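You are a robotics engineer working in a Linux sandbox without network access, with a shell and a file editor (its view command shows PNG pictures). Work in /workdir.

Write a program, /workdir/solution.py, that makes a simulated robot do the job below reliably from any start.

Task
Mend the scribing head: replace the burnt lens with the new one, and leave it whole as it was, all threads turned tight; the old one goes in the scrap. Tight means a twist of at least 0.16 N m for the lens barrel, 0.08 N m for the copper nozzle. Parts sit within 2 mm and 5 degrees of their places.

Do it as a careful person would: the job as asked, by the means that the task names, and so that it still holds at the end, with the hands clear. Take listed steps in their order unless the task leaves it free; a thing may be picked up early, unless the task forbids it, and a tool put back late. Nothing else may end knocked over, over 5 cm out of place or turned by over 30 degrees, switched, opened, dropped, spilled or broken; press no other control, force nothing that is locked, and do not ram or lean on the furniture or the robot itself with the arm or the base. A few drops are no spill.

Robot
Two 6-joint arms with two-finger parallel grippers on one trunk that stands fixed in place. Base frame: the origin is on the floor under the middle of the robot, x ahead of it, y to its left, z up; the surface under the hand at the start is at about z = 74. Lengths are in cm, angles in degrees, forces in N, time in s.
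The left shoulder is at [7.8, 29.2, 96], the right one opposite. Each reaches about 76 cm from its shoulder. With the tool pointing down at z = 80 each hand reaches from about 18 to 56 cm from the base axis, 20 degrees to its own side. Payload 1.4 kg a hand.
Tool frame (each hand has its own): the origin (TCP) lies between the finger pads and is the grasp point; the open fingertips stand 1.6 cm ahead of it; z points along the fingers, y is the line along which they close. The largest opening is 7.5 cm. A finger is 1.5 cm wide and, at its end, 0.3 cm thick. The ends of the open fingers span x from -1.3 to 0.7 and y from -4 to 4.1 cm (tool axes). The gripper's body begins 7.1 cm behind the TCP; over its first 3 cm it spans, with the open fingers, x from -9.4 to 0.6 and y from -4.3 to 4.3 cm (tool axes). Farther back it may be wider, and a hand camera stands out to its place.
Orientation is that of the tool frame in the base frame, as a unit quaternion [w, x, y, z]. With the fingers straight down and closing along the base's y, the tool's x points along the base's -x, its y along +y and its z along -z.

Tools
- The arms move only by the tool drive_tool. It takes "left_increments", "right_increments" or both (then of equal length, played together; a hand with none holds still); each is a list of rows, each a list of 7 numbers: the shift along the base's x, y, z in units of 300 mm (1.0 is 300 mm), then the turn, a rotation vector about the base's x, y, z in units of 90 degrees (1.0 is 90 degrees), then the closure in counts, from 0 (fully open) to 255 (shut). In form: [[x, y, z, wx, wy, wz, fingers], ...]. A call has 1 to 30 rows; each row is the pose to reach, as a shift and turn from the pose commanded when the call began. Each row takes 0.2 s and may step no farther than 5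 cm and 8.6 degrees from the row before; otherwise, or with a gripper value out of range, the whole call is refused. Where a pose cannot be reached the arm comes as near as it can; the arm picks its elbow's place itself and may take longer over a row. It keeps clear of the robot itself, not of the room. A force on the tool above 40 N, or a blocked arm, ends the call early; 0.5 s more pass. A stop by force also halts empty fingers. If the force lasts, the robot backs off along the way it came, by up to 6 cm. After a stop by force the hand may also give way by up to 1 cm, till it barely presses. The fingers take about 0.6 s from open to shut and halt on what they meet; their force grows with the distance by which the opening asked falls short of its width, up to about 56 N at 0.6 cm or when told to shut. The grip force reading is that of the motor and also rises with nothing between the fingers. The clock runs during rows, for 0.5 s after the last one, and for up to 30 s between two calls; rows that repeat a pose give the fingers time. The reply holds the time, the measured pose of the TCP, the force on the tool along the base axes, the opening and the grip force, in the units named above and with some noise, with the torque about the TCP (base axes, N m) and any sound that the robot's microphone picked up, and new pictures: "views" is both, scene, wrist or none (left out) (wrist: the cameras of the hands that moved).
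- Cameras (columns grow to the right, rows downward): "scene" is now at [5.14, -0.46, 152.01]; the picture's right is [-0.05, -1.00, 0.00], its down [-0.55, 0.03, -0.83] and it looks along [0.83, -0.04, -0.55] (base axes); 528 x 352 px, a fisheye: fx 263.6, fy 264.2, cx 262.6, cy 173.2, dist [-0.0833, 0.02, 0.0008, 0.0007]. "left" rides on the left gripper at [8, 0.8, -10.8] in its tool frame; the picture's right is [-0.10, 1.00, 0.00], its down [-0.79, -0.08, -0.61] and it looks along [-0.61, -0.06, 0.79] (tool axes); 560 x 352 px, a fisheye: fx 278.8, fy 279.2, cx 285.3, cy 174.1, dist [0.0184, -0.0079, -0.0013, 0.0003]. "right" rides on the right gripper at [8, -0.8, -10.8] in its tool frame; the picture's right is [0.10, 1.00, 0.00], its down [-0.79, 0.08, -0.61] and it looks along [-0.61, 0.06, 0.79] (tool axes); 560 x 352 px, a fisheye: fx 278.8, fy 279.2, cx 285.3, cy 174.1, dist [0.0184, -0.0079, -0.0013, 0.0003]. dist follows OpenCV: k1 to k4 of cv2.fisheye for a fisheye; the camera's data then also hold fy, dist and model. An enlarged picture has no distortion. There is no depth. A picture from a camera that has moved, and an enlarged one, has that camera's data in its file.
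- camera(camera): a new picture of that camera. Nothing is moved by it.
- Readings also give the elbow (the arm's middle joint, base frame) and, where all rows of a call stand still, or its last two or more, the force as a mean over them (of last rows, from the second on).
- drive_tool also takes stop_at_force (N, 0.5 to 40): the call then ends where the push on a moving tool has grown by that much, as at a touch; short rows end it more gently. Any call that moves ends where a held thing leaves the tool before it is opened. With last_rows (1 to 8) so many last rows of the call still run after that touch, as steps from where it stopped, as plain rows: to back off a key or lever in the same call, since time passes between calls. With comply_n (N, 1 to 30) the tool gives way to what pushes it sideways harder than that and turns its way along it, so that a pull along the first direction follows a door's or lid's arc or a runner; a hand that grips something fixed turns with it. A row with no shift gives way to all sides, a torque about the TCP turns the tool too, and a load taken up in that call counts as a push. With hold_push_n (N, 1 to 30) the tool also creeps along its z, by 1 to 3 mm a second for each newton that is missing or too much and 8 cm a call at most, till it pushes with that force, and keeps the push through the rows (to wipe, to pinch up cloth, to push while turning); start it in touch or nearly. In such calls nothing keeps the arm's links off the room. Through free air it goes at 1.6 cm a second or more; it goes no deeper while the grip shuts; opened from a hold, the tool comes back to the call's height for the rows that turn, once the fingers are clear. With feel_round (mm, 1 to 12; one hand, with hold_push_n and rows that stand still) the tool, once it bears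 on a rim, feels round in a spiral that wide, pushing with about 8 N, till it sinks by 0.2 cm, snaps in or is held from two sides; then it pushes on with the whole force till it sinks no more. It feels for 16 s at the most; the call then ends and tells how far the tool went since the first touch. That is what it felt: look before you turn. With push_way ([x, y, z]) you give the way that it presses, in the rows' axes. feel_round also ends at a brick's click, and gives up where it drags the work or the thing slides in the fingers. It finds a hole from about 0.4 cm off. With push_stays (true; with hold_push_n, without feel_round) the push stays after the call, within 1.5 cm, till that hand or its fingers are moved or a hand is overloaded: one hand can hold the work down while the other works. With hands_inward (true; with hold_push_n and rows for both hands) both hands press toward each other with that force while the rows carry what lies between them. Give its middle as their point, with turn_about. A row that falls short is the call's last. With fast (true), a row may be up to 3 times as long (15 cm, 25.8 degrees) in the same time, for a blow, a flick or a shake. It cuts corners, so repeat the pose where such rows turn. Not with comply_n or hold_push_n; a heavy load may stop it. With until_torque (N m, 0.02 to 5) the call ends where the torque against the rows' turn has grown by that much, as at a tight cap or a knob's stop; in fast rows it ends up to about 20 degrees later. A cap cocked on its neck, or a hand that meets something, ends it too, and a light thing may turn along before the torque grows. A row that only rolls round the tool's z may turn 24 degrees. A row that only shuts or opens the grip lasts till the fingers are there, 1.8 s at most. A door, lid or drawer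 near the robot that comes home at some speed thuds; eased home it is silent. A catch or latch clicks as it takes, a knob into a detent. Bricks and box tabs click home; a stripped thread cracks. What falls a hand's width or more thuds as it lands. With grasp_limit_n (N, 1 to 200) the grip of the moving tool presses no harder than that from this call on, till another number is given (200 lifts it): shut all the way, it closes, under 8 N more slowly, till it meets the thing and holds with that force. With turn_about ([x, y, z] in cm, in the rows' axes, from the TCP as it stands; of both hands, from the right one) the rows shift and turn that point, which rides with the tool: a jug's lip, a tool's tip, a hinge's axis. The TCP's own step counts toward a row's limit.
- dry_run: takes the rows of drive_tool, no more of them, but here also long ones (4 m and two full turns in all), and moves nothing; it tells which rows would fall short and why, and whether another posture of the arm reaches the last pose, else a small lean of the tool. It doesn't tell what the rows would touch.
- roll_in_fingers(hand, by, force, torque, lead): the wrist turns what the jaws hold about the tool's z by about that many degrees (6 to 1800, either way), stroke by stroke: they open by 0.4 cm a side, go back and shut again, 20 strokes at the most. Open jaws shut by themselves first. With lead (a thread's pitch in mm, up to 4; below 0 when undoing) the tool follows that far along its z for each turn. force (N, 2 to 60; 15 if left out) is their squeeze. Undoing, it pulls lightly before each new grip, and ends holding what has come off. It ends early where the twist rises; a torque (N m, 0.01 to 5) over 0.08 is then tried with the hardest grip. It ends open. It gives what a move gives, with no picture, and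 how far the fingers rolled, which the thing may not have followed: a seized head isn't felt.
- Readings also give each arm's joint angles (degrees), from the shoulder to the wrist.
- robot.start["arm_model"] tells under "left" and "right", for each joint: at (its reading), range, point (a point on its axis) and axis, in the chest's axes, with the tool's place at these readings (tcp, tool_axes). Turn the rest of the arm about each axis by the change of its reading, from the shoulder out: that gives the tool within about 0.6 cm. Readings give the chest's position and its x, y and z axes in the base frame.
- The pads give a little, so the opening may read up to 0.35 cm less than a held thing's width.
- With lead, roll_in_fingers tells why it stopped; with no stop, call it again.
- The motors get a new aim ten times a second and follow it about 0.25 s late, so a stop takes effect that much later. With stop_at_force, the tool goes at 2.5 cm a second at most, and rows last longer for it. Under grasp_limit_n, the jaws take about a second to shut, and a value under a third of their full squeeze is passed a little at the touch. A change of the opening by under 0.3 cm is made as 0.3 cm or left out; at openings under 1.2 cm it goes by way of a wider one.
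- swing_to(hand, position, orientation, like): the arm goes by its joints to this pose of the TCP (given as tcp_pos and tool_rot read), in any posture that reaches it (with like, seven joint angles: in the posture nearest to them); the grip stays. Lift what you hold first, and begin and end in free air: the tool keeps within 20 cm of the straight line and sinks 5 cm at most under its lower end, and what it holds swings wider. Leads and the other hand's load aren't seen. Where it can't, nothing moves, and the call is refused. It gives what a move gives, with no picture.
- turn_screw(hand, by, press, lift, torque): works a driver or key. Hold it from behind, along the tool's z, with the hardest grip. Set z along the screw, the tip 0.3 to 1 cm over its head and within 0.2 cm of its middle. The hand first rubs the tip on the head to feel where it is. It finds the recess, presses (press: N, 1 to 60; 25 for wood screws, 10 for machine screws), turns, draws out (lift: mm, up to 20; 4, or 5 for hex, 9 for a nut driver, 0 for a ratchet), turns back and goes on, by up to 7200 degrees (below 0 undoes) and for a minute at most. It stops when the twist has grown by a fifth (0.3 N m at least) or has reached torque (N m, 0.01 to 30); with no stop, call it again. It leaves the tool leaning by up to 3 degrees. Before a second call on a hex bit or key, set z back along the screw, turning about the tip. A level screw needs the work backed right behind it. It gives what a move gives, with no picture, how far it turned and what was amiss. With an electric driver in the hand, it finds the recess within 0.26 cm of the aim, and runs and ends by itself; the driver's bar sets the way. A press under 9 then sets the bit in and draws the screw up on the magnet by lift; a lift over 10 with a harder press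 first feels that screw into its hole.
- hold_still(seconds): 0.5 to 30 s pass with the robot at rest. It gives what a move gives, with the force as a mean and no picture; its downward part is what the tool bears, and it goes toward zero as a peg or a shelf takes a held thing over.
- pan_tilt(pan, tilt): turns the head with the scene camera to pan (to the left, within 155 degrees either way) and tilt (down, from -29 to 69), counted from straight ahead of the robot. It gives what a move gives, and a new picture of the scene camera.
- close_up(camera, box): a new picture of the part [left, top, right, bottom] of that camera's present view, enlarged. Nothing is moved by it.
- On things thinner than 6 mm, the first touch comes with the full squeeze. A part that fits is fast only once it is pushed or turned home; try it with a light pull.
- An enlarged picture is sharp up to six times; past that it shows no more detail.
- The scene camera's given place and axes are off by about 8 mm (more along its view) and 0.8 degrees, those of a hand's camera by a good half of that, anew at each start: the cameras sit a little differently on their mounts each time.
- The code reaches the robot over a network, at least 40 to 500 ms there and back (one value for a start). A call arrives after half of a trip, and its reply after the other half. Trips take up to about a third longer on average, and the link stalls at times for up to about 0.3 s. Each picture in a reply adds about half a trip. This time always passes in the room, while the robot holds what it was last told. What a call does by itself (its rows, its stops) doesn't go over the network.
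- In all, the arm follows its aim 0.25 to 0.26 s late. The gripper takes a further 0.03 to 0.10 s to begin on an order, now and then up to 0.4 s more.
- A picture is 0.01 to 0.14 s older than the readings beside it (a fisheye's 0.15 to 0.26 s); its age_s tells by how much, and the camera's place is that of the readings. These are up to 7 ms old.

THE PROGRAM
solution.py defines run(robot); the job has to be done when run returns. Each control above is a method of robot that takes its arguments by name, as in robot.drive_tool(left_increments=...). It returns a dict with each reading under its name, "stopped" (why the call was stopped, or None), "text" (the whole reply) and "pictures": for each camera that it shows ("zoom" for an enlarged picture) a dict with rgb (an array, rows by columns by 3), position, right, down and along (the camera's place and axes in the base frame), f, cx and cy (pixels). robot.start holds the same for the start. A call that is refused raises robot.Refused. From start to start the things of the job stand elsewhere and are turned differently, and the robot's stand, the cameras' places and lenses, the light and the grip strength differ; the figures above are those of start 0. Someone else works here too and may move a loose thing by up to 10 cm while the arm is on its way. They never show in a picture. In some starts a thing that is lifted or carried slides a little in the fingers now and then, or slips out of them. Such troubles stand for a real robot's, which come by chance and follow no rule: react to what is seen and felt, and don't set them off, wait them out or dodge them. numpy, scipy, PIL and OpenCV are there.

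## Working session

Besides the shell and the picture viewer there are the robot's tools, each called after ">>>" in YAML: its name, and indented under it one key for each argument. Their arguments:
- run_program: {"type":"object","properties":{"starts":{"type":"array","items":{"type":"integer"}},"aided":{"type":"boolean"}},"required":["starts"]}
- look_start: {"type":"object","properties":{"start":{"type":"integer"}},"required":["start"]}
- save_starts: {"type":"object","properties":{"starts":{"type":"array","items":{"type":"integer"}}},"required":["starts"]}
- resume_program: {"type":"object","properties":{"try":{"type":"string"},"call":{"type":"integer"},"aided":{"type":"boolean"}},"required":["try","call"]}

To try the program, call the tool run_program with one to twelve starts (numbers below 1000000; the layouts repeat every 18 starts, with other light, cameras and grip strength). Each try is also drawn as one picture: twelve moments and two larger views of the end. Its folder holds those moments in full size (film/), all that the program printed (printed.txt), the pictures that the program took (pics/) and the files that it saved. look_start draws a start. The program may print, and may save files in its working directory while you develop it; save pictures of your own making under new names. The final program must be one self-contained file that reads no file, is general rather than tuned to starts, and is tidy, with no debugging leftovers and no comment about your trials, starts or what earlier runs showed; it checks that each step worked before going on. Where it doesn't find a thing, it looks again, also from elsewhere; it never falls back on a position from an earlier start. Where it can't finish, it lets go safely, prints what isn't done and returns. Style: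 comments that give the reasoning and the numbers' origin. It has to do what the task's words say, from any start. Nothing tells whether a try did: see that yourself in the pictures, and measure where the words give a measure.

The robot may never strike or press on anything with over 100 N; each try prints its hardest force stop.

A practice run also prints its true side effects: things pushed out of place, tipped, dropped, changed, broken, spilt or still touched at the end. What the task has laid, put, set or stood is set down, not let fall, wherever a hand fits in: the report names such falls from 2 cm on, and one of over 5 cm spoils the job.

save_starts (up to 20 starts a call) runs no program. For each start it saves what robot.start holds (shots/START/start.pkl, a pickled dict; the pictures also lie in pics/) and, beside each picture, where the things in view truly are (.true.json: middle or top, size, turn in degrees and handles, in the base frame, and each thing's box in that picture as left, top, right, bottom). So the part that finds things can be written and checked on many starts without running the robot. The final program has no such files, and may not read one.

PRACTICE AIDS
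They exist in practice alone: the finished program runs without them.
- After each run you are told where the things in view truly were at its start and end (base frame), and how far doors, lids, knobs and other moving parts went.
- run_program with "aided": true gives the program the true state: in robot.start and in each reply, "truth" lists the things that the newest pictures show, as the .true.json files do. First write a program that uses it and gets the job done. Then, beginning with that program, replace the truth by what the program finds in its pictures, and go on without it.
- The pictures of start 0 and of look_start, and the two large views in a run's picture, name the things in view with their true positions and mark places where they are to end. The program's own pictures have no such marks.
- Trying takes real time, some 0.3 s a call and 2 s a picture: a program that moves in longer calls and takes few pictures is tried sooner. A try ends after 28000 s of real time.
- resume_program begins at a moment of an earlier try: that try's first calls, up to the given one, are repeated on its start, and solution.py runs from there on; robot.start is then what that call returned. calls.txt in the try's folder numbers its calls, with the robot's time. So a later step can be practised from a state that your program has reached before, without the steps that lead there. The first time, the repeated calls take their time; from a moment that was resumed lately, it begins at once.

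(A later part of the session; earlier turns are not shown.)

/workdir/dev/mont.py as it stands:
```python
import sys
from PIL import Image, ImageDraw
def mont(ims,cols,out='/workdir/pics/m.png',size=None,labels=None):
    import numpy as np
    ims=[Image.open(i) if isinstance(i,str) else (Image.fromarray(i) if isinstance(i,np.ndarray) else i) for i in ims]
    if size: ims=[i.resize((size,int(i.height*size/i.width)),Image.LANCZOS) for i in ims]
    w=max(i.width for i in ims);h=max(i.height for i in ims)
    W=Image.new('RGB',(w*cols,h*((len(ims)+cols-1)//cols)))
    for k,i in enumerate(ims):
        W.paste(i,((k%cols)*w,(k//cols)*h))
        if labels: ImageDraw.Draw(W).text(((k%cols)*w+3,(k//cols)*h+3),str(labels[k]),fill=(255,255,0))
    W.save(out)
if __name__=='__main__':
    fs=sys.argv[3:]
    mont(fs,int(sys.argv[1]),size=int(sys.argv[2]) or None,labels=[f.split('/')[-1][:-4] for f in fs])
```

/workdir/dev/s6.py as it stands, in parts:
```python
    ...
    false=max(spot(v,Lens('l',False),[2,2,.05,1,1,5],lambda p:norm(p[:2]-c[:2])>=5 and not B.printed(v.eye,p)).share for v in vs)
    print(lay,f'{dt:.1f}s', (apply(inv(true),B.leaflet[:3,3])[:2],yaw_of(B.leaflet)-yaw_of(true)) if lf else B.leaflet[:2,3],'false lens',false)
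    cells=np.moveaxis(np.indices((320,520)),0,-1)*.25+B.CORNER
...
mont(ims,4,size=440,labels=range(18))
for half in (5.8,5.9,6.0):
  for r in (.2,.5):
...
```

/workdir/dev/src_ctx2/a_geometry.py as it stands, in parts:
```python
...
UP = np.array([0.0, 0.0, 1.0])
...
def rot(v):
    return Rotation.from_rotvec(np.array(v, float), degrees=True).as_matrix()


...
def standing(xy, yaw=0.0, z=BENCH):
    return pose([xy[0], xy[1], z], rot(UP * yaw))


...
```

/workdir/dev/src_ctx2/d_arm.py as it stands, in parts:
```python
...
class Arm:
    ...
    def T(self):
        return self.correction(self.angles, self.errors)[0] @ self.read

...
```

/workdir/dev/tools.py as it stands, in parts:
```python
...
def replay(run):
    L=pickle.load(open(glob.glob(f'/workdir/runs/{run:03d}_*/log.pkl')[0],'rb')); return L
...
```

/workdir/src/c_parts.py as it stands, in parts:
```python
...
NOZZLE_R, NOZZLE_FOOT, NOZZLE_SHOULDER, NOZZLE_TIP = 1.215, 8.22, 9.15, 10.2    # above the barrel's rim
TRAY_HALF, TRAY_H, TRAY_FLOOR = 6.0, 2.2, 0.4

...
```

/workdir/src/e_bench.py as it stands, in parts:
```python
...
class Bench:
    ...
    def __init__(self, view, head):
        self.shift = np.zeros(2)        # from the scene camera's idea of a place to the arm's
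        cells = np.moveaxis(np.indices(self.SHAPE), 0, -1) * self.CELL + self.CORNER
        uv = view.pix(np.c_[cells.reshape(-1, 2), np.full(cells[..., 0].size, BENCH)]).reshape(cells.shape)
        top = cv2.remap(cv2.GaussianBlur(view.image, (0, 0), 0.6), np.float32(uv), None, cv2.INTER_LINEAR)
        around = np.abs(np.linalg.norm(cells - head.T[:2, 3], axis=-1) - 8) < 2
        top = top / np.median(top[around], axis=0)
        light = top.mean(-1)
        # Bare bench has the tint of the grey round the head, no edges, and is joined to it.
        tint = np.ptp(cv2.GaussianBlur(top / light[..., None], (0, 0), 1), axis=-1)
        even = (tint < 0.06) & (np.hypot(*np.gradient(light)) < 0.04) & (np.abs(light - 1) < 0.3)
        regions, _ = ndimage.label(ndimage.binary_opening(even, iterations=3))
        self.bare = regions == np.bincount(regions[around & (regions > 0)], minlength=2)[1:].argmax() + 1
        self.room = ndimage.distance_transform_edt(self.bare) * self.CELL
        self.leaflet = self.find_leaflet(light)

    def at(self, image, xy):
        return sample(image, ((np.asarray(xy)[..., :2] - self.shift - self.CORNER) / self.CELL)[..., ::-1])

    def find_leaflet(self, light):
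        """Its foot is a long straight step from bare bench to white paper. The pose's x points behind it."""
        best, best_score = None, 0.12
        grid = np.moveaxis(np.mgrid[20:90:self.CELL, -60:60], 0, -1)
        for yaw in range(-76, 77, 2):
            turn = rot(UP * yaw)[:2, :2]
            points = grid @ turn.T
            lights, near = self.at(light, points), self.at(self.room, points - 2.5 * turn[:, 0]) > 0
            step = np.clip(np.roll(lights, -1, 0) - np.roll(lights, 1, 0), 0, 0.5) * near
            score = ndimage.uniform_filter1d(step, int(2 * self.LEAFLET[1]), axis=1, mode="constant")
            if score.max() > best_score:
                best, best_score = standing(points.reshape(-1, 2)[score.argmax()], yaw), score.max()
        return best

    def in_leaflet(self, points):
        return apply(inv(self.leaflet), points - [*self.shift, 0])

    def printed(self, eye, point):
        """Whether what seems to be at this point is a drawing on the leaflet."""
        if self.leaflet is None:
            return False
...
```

View /workdir/pics/m.png

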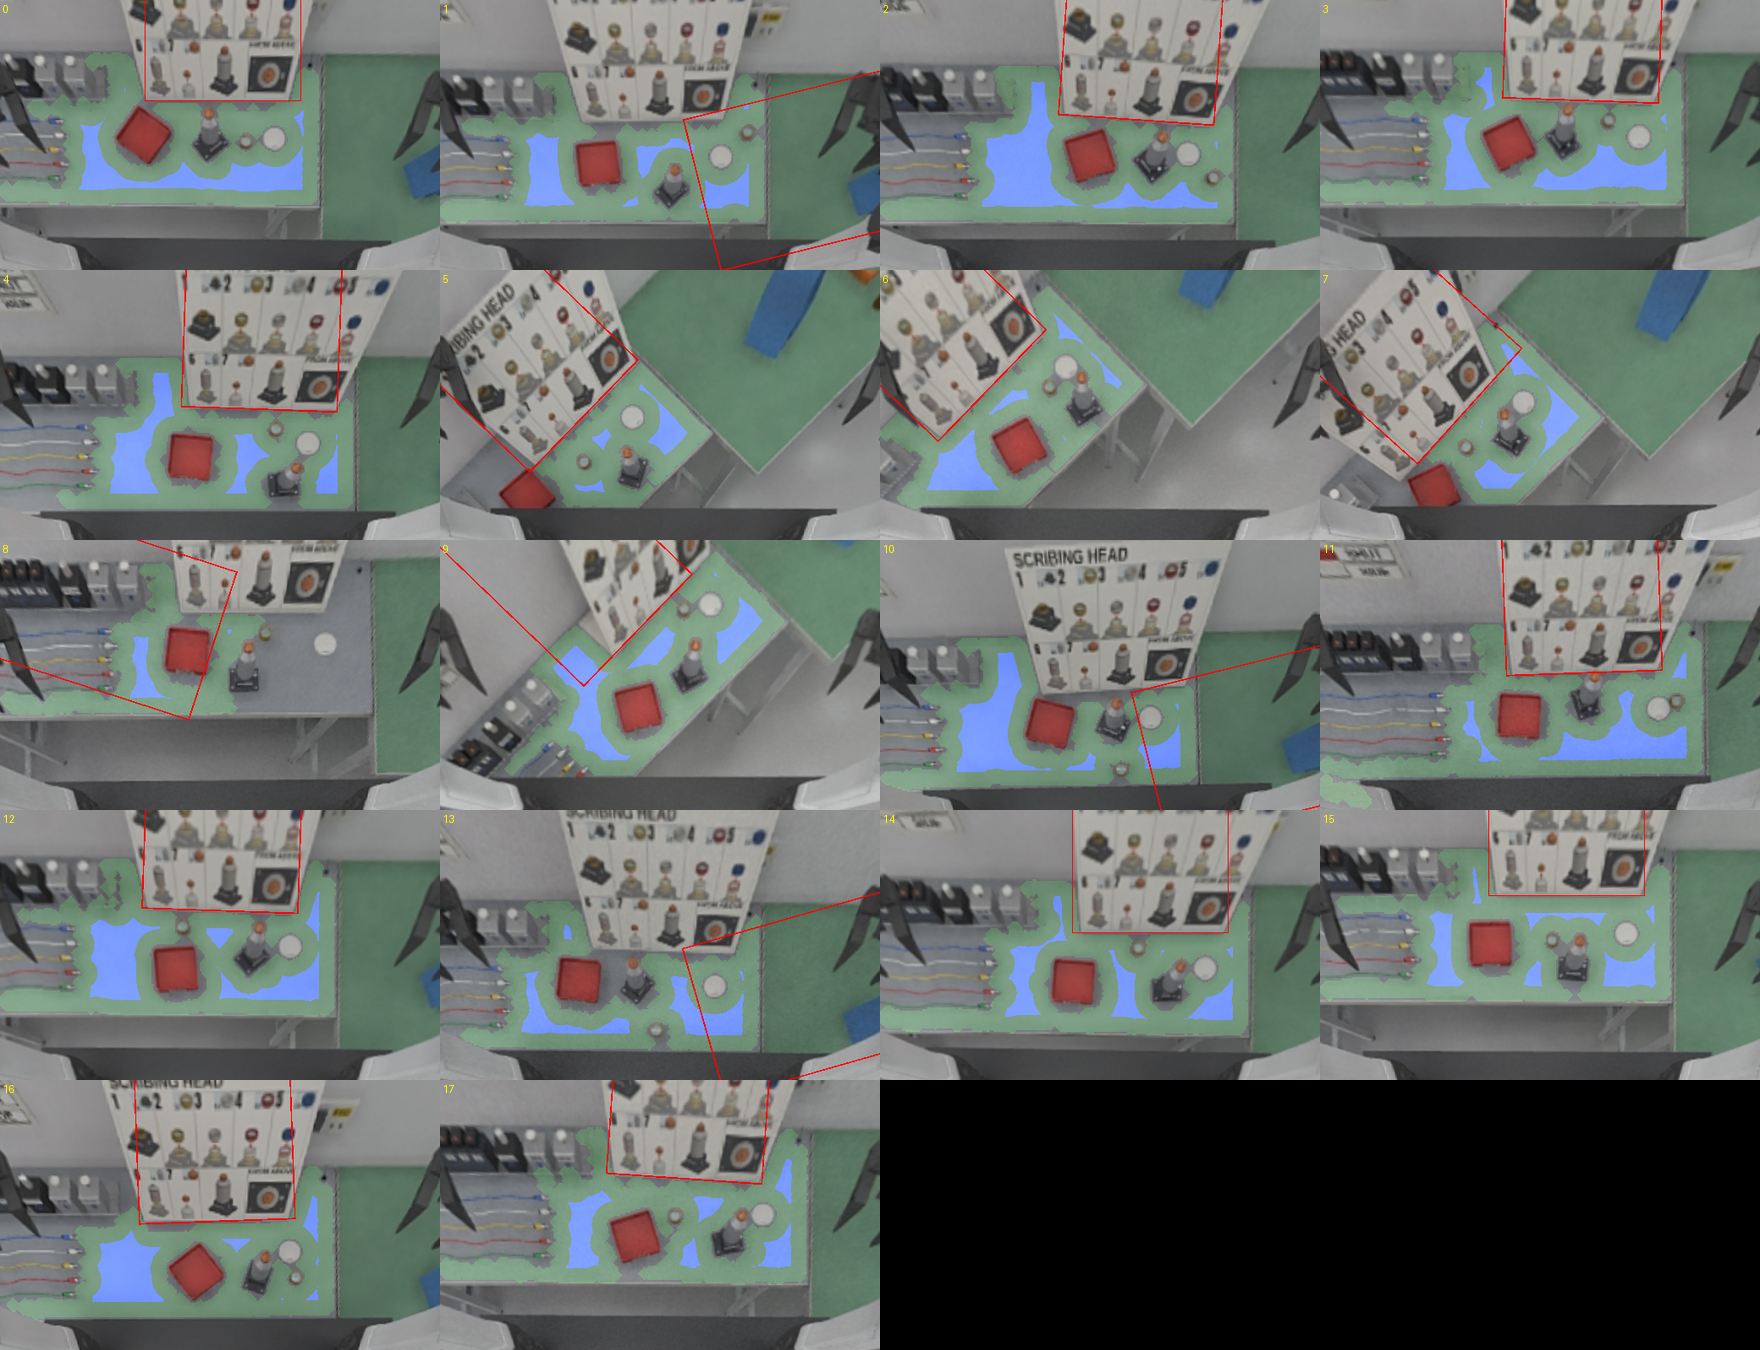

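```bash
cd /workdir; python3 - <<'E'
s=open('/workdir/src/e_bench.py').read()
a=s.index("        # Bare bench has"); b=s.index("    def at(")
s=s[:a]+'''        tint = np.ptp(cv2.GaussianBlur(top / light[..., None], (0, 0), 1.5), axis=-1)
        self.leaflet = self.find_leaflet(light, (tint < 0.08) & (light > 0.65) & (light < 1.2))
        # Bare bench has the tint of the grey round the head and no edges. The floor is much alike, but it
        # is not joined to what lies beside or behind the head.
        even = (tint < 0.04) & (np.hypot(*np.gradient(light)) < 0.04) & (np.abs(light - 1) < 0.3)
        regions, _ = ndimage.label(ndimage.binary_opening(even, iterations=3))
        behind = (cells - head.T[:2, 3]) @ (head.T[:2, 3] if self.leaflet is None else self.leaflet[:2, 0]) > 0
        bare = np.isin(regions, regions[around & behind]) & (regions > 0)
        self.room = ndimage.distance_transform_edt(bare) * self.CELL

'''+s[b:]
s=s.replace("def find_leaflet(self, light):","def find_leaflet(self, light, grey):").replace("from bare bench to white paper","from grey bench to white paper")
a=s.index("            lights, near ="); b=s.index("            score = ")
s=s[:a]+'''            lights, near = self.at(light, points), self.at(np.float32(grey), points - 2 * turn[:, 0])
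            step = np.clip(np.roll(lights, -1, 0) - np.maximum(np.roll(lights, 1, 0), 1.1), 0, 0.5) * near
'''+s[b:]
s=s.replace("best, best_score = None, 0.12","best, best_score = None, 0.08")
s=s.replace("        return best\n","        self.score=best_score\n        return best\n")
open('/workdir/src/e_bench.py','w').write(s)
s=open('/workdir/src/c_parts.py').read()
s=s.replace("TRAY_HALF, TRAY_H, TRAY_FLOOR = 6.0,","TRAY_HALF, TRAY_H, TRAY_FLOOR = 5.93,")
open('/workdir/src/c_parts.py','w').write(s)
s=open('/workdir/dev/s6.py').read()
s=s[:s.index("for half in")].replace("'false lens',false","'false lens',round(false,2),'score',round(B.score,2)")
open('/workdir/dev/s6.py','w').write(s)
E
cd dev; python3 s6.py
```

```text
0 0.4s (array([0.68, 0.39]), 0.0) false lens 0.29 score 0.21
1 0.4s (array([0.56, 0.03]), 0.0) false lens 0.0 score 0.18
2 0.5s (array([1.31, 1.79]), 0.0) false lens 0.0 score 0.17
3 0.5s (array([0.37, 0.61]), -1.0) false lens 0.0 score 0.19
4 0.4s (array([1.17, 0.99]), 1.0) false lens 0.0 score 0.25
5 0.4s (array([-84.67, -82.75]), -77.0) false lens 0.72 score 0.25
6 0.4s (array([-112.95,  -75.85]), -87.0) false lens 0.91 score 0.2
7 0.5s (array([-83.29, -89.2 ]), -76.0) false lens 0.72 score 0.25
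8 0.5s [68.88 -9.6 ] false lens 0.16 score 0.13
9 0.4s [40.42 88.87] false lens 0.19 score 0.21
10 0.4s (array([ 22.21, -76.82]), -17.999999999999996) false lens 0.69 score 0.16
11 0.4s (array([0.8 , 0.31]), 1.0) false lens 0.0 score 0.19
12 0.5s (array([ 19.93, -73.69]), -8.999999999999998) false lens 0.0 score 0.16
13 0.5s (array([0.55, 0.51]), 0.0) false lens 0.33 score 0.21
14 0.4s (array([0.83, 0.43]), -1.0) false lens 0.41 score 0.18
15 0.4s [65. -8.] false lens 0.16 score 0.14
16 0.3s (array([0.65, 1.28]), -1.0) false lens 0.0 score 0.37
17 0.5s [61.29 -7.14] false lens 0.0 score 0.18
```

View /workdir/pics/m.png

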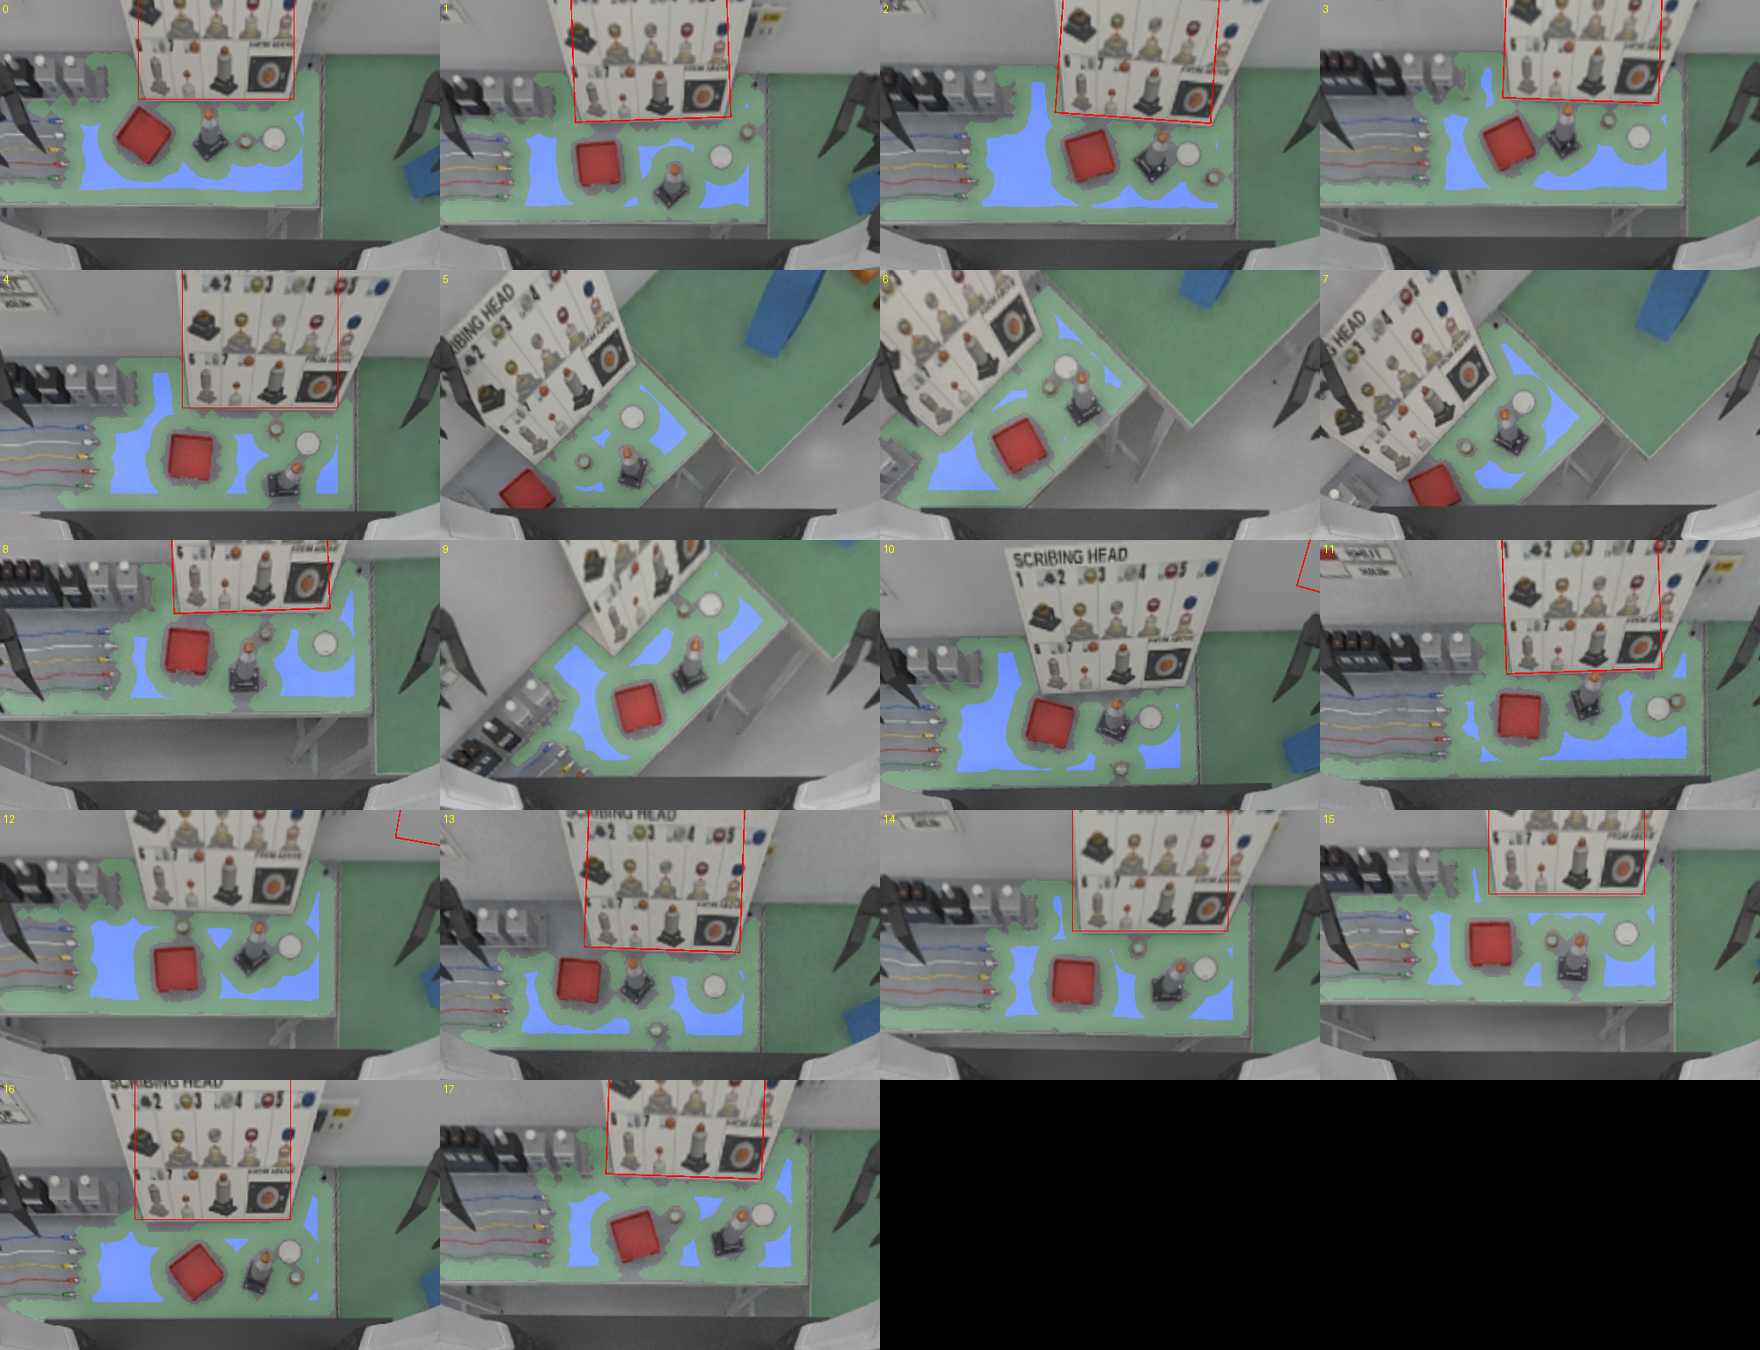

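```bash
cd /workdir; python3 - <<'E'
s=open('/workdir/src/e_bench.py').read()
s=s.replace("self.leaflet = self.find_leaflet(light, (tint < 0.08) & (light > 0.65) & (light < 1.2))",
 "self.leaflet = self.find_leaflet(top[..., 0], (tint < 0.08) & (light > 0.65) & (light < 1.2), head)")
a=s.index("    def at("); b=s.index("    def in_leaflet")
s=s[:a]+'''    def at(self, image, xy):
        cells = (np.asarray(xy)[..., :2] - self.shift - self.CORNER) / self.CELL
        return ndimage.map_coordinates(np.float32(image), np.moveaxis(cells, -1, 0), order=1)

    def find_leaflet(self, light, grey, head):
        """Its foot is a long straight step from grey bench to cream paper, somewhere behind the head.
        The pose's x points behind it."""
        best, best_score = None, 0.12
        grid = np.moveaxis(np.mgrid[3:40:self.CELL, -55:55], 0, -1)
        self.all=[]
        for yaw in range(-76, 77, 2):
            turn = rot(UP * yaw)[:2, :2]
            points = head.T[:2, 3] + grid @ turn.T
            step = self.at(light, points + 0.5 * turn[:, 0]) - self.at(light, points - 0.5 * turn[:, 0])
            step = np.clip(step, 0, 0.6) * self.at(grey, points - 2 * turn[:, 0])
            score = ndimage.uniform_filter1d(step, int(2 * self.LEAFLET[1]), axis=1, mode="constant")
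            self.all.append(score)
            if score.max() > best_score:
                best, best_score = standing(points.reshape(-1, 2)[score.argmax()], yaw), score.max()
        self.score=best_score
        return best

'''+s[b:]
open('/workdir/src/e_bench.py','w').write(s)
s=open('/workdir/dev/s6.py').read()
s=s.replace("    print(lay,","    A=np.array(B.all); i,j,k=np.unravel_index(A.argmax(),A.shape); A[max(0,i-6):i+7,max(0,j-8):j+9]=0\n    print(lay,'rival',A.max().round(2),")
open('/workdir/dev/s6.py','w').write(s)
E
cd dev; python3 s6.py
```

```text
0 rival 0.13 0.3s (array([ 0.05, -0.2 ]), 0.0) false lens 0.29 score 0.35
1 rival 0.12 0.3s (array([0.09, 1.35]), -2.0) false lens 0.0 score 0.35
2 rival 0.11 0.4s (array([0.93, 1.31]), 0.0) false lens 0.0 score 0.34
3 rival 0.11 0.3s (array([-0.14,  0.46]), -1.0) false lens 0.0 score 0.3
4 rival 0.11 0.3s (array([0.69, 1.4 ]), -1.0) false lens 0.0 score 0.4
5 rival 0.14 0.3s (array([0.15, 0.22]), 0.9999999999999929) false lens 0.0 score 0.42
6 rival 0.08 0.3s (array([ 1.1 , -0.06]), 0.9999999999999929) false lens 0.0 score 0.34
7 rival 0.08 0.3s (array([ 0.31, -7.36]), 2.000000000000007) false lens 0.0 score 0.32
8 rival 0.09 0.3s [68.32 -9.21] false lens 0.16 score 0.33
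9 rival 0.19 0.3s [70.99 -1.05] false lens 0.19 score 0.34
10 rival 0.15 0.3s (array([ 0.69, -2.96]), 2.0) false lens 0.0 score 0.33
11 rival 0.14 0.3s (array([0.55, 0.15]), 1.0) false lens 0.0 score 0.36
12 rival 0.1 0.4s (array([0.8 , 1.29]), -1.0) false lens 0.0 score 0.31
13 rival 0.18 0.4s (array([0.29, 0.16]), 0.0) false lens 0.0 score 0.38
14 rival 0.1 0.3s (array([0.46, 0.42]), -1.0) false lens 0.41 score 0.37
15 rival 0.11 0.3s [64.3  -7.86] false lens 0.16 score 0.31
16 rival 0.12 0.4s (array([0.27, 1.02]), -1.0) false lens 0.0 score 0.53
17 rival 0.12 0.3s [60.76 -6.8 ] false lens 0.0 score 0.36
```

```bash
cd /workdir; sed -i 's/step = np.clip(step, 0, 0.6) \* self.at(grey, points - 2 \* turn\[:, 0\])/step = np.clip(step, 0, 0.6) * (0.3 + 0.7 * self.at(grey, points - 2 * turn[:, 0]))/' src/e_bench.py; (cd dev; python3 s6.py | cut -c1-90 | sed -n '2p;6,11p;14p'); grep -v "dq\|TRUE" runs/012_start2/printed.txt | cut -c1-230 | sed -n '3,32p'
```

```text
1 rival 0.12 0.3s (array([0.09, 1.35]), -2.0) false lens 0.0 score 0.35
5 rival 0.14 0.3s (array([0.15, 0.22]), 0.9999999999999929) false lens 0.0 score 0.42
6 rival 0.09 0.3s (array([ 1.1 , -0.06]), 0.9999999999999929) false lens 0.0 score 0.34
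7 rival 0.1 0.2s (array([ 0.07, -0.36]), 2.000000000000007) false lens 0.0 score 0.34
8 rival 0.12 0.3s [68.32 -9.21] false lens 0.16 score 0.33
9 rival 0.19 0.3s [70.99 -1.05] false lens 0.19 score 0.34
10 rival 0.15 0.3s (array([0.59, 0.04]), 2.0) false lens 0.0 score 0.36
13 rival 0.19 0.3s (array([0.29, 0.16]), 0.0) false lens 0.0 score 0.39
[4]  t 177.9 T [ 40.66 -15.29  82.94] hd 127.9 lag [-0.05  0.17  0.14  0.88  0.14  0.2 ] F [-1.31 -0.38  3.21] M [-0.04  0.2  -0.01] open 4.64 g 27.6 stop None ['stops so far: 2, the hardest at 40 N']
[5] cw t 181.6 T [ 40.72 -15.52  82.82] hd -76.6 lag [ 0.02 -0.07  0.03 -0.59 -0.11  0.72] F [2.6 0.8 2.3] M [-0.11 -0.03  0.05] open 4.64 g 26.4 stop None ['stops so far: 2, the hardest at 40 N']
[9] grip t 188.5 T [ 40.88 -15.61  83.62] hd 122.6 lag [ 0.04  0.06  0.05 -0.02 -0.13 -0.08] F [-0.01 -0.04 -0.24] M [ 0.01 -0.08  0.03] open 4.61 g 26.7 stop None ['stops so far: 2, the hardest at 40 N']
[10] cw t 192.2 T [ 40.63 -15.19  83.53] hd -76.9 lag [-0.01  0.01  0.16  0.05  0.11  0.4 ] F [-1.   0.1  2.1] M [-0.13  0.15  0.05] open 4.61 g 26.3 stop None ['stops so far: 2, the hardest at 40 N']
[14] grip t 199.0 T [ 40.84 -15.72  83.56] hd 122.7 lag [ 0.   -0.05 -0.01  0.14 -0.34 -0.01] F [ 0.73  0.52 -0.17] M [-0.06  0.1   0.03] open 4.57 g 28.5 stop None ['stops so far: 2, the hardest at 40 N']
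[15] cw t 202.7 T [ 40.63 -15.1   83.46] hd -76.7 lag [-0.01  0.1   0.09  0.15  0.06  0.57] F [-1.2 -1.   1. ] M [0.02 0.19 0.11] open 4.57 g 27.7 stop None ['stops so far: 2, the hardest at 40 N']
[19] grip t 209.4 T [ 40.83 -15.66  83.61] hd 122.6 lag [-0.01  0.01  0.04  0.28 -0.28 -0.12] F [1.15 0.66 0.59] M [-0.1   0.15  0.07] open 4.64 g 26.6 stop None ['stops so far: 2, the hardest at 40 N']
[20] cw t 213.9 T [ 40.75 -15.24  83.51] hd -76.8 lag [ 0.11 -0.04  0.14 -0.25 -0.09  0.52] F [-0.8 -0.7  1.6] M [-0.06  0.18  0.05] open 4.64 g 26.5 stop None ['stops so far: 2, the hardest at 40 N']
[24] grip t 220.8 T [ 40.97 -15.61  83.52] hd 122.7 lag [ 0.13  0.06 -0.05  0.19 -0.24 -0.01] F [-0.01  0.3   0.  ] M [0.   0.07 0.05] open 4.61 g 26.3 stop None ['stops so far: 2, the hardest at 40 N']
[25] cw t 225.8 T [ 40.7  -15.23  83.48] hd -76.9 lag [ 0.06 -0.03  0.1  -0.23 -0.27  0.38] F [-0.3 -0.5  1.5] M [-0.11  0.08  0.02] open 4.61 g 28.1 stop None ['stops so far: 2, the hardest at 40 N']
[29] grip t 232.5 T [ 40.91 -15.54  83.54] hd 122.6 lag [ 0.07  0.13 -0.03  0.28 -0.28 -0.12] F [0.94 0.12 0.14] M [-0.02  0.16  0.02] open 4.61 g 28.1 stop None ['stops so far: 2, the hardest at 40 N']
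[30] cw t 235.2 T [ 40.81 -15.5   83.47] hd 56.0 lag [0. 0. 0. 0. 0. 0.] F [-2.2  0.7 -0.2] M [-0.01  0.04 -0.19] open 4.54 g 24.5 stop stopped in row 6 (right hand): the torque grew by the amount asked; the commanded pose is now 
[32]  t 237.0 T [ 40.81 -15.58  83.5 ] hd 55.9 lag [ 0.   -0.08  0.03 -0.16  0.05 -0.06] F [-1.61 -0.24  0.34] M [ 0.02 -0.01 -0.03] open 6.23 g 0.1 stop None ['stops so far: 2, the hardest at 40 N']
    base [ 0.25  0.25  0.02  0.07 -0.06  0.23] 0.94
[35] grip t 240.2 T [ 40.82 -15.51  83.67] hd 53.5 lag [ 0.02 -0.05  0.1   0.18  0.11  0.76] F [-0.53  0.33  1.89] M [-0.07 -0.05  0.03] open 4.54 g 56.9 stop None ['stops so far: 2, the hardest at 40 N']
[36] press -0.7 t 241.8 T [ 40.79 -15.53  83.53] hd 53.5 lag [-0.   -0.06  0.67  0.19  0.1   0.81] F [ 0.8   0.36 15.5 ] M [0.05 0.04 0.08] open 4.54 g 56.9 stop None ['stops so far: 2, the hardest at 40 N']
[37] turn 27 t 243.4 T [ 40.78 -15.51  83.5 ] hd 52.0 lag [ 0.01 -0.05  0.64  0.17  0.02  2.34] F [-3.08 -1.89 16.61] M [ 0.2  -0.14  0.26] open 4.54 g 56.6 stop None ['stops so far: 2, the hardest at 40 N']
[38] turn 24 t 245.2 T [ 40.78 -15.55  83.51] hd 48.9 lag [ 0.02 -0.09  0.65  0.3   0.    2.18] F [ 0.04  0.06 15.86] M [-0.04 -0.01  0.34] open 4.54 g 56.2 stop None ['stops so far: 2, the hardest at 40 N']
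[39] turn 21 t 246.8 T [ 40.76 -15.52  83.5 ] hd 46.2 lag [ 0.01 -0.07  0.64  0.16 -0.06  2.47] F [-0.63 -0.91 17.69] M [0.09 0.03 0.36] open 4.54 g 56.1 stop None ['stops so far: 2, the hardest at 40 N']
[41] press -1.4 t 248.7 T [ 40.73 -15.55  83.19] hd 47.6 lag [-0.04 -0.1   1.04  0.12 -0.14  0.87] F [-3.65 -1.53 26.63] M [ 0.11 -0.19  0.13] open 4.54 g 55.5 stop None ['stops so far: 2, the hardest at 40 N']
[42] turn 21 t 250.4 T [ 40.75 -15.57  83.27] hd 47.4 lag [ 0.01 -0.12  1.12 -0.02  0.05  3.7 ] F [-3.32 -2.54 27.12] M [ 0.27 -0.23  0.53] open 4.54 g 55.2 stop None ['stops so far: 2, the hardest at 40 N']
[43] turn 18 t 252.1 T [ 40.75 -15.61  83.26] hd 46.7 lag [ 0.02 -0.17  1.1   0.08 -0.5   6.03] F [-1.48 -2.38 27.6 ] M [0.17 0.24 0.87] open 4.54 g 55.1 stop None ['stops so far: 2, the hardest at 40 N']
[44] turn 15 t 253.8 T [ 40.8  -15.57  83.27] hd 45.1 lag [ 0.09 -0.13  1.12  0.05 -0.19  7.38] F [-2.74 -2.37 25.79] M [ 0.17 -0.06  1.16] open 4.54 g 56.7 stop None ['stops so far: 2, the hardest at 40 N']
[46] press -2.2 t 255.6 T [ 40.5  -15.67  82.72] hd 45.1 lag [-0.23 -0.23  1.38 -0.41  0.5   4.38] F [-5.56 -3.21 33.99] M [ 0.32 -0.24  0.68] open 4.54 g 56.7 stop None ['stops so far: 2, the hardest at 40 N']
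[47] turn 15 t 257.3 T [ 40.53 -15.63  82.55] hd 43.0 lag [-0.19 -0.2   1.2  -0.22  0.42  5.35] F [-3.41 -2.46 32.29] M [ 0.24 -0.11  0.9 ] open 4.57 g 56.8 stop None ['stops so far: 2, the hardest at 40 N']
[48] turn 12 t 258.9 T [ 40.7  -15.56  82.51] hd 40.0 lag [-0.01 -0.14  1.15  0.04  0.05  5.33] F [-3.38 -2.32 29.43] M [ 0.15 -0.05  0.77] open 4.61 g 56.7 stop None ['stops so far: 2, the hardest at 40 N']
[49] turn 9 t 260.7 T [ 40.8  -15.51  82.45] hd 36.4 lag [ 0.1  -0.1   1.08  0.12 -0.39  4.75] F [-2.88 -1.91 26.67] M [0.18 0.01 0.71] open 4.61 g 57.0 stop None ['stops so far: 2, the hardest at 40 N']
```

```bash
cd /workdir/dev; python3 - <<'E'
from tools import *
L=replay(12)
r=L[30][2]; print(r['text'][:900]); print([k for k in r.keys()])
for run in (8,9,10,11):
    for n,k,r in replay(run):
        if r.get('stopped'): print(run,n,r['stopped'])
s=L[0][2]; print(s['head pan, tilt'] if 'head pan, tilt' in s else s.keys())
E
```

```text
clock: 235.2
left_tcp_pos: [30.77, 29.92, 101.21]
left_tool_rot: [0.001, 0.002, 1.0, -0.001]
left_contact_force: [0.4, 0.1, -0.3]
left_moment: [0.02, 0.02, 0.0]
left_opening: 7.49
left_grip_force: 0.2
left_joint angles: [0.1, 4.5, 0.0, 92.6, 82.8, 89.9, -0.2]
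left_elbow: [10.11, 30.01, 122.3]
right_tcp_pos: [40.1, -15.94, 83.17]
right_tool_rot: [0.096, -0.497, 0.86, 0.063]
right_contact_force: [-2.2, 0.7, -0.2]
right_moment: [-0.01, 0.04, -0.19]
right_opening: 4.54
right_grip_force: 24.5
right_joint angles: [22.6, 26.7, 0.0, 105.3, 37.8, 81.5, -36.7]
right_elbow: [18.8, -24.7, 119.62]
right joints allow a turn about the tool's z of: [160.0, -80.0]
chest position: [-0.01, -0.02, 96.01]
chest axes: [[1.0, 0.0, 0.0], [0.0, 1.0, 0.0], [0.0, 0.0, 1.0]]
head pan, tilt: [-20.0, 62.0]
stops so far: 2, the hardest at 40 N
stopped in row 6 (right hand): the torque grew by the amount asked; the com
['stopped', 'text', 'clock', 'left_tcp_pos', 'left_tool_rot', 'left_contact_force', 'left_moment', 'left_opening', 'left_grip_force', 'left_joint angles', 'left_elbow', 'right_tcp_pos', 'right_tool_rot', 'right_contact_force', 'right_moment', 'right_opening', 'right_grip_force', 'right_joint angles', 'right_elbow', "right joints allow a turn about the tool's z of", 'chest position', 'chest axes', 'head pan, tilt', 'stops so far', 'stopped in row 6 (right hand)', 'truth', 'pictures']
9 drive_tool stopped in row 3 (right hand): the force on the tool passed its limit at 40 N (the readings are from after the stop); the commanded pose is now the measured one
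9 drive_tool stopped in row 4 (right hand): the force on the tool passed its limit at 40 N (the readings are from after the stop); the commanded pose is now the measured one
[-20.0, 62.0]
```

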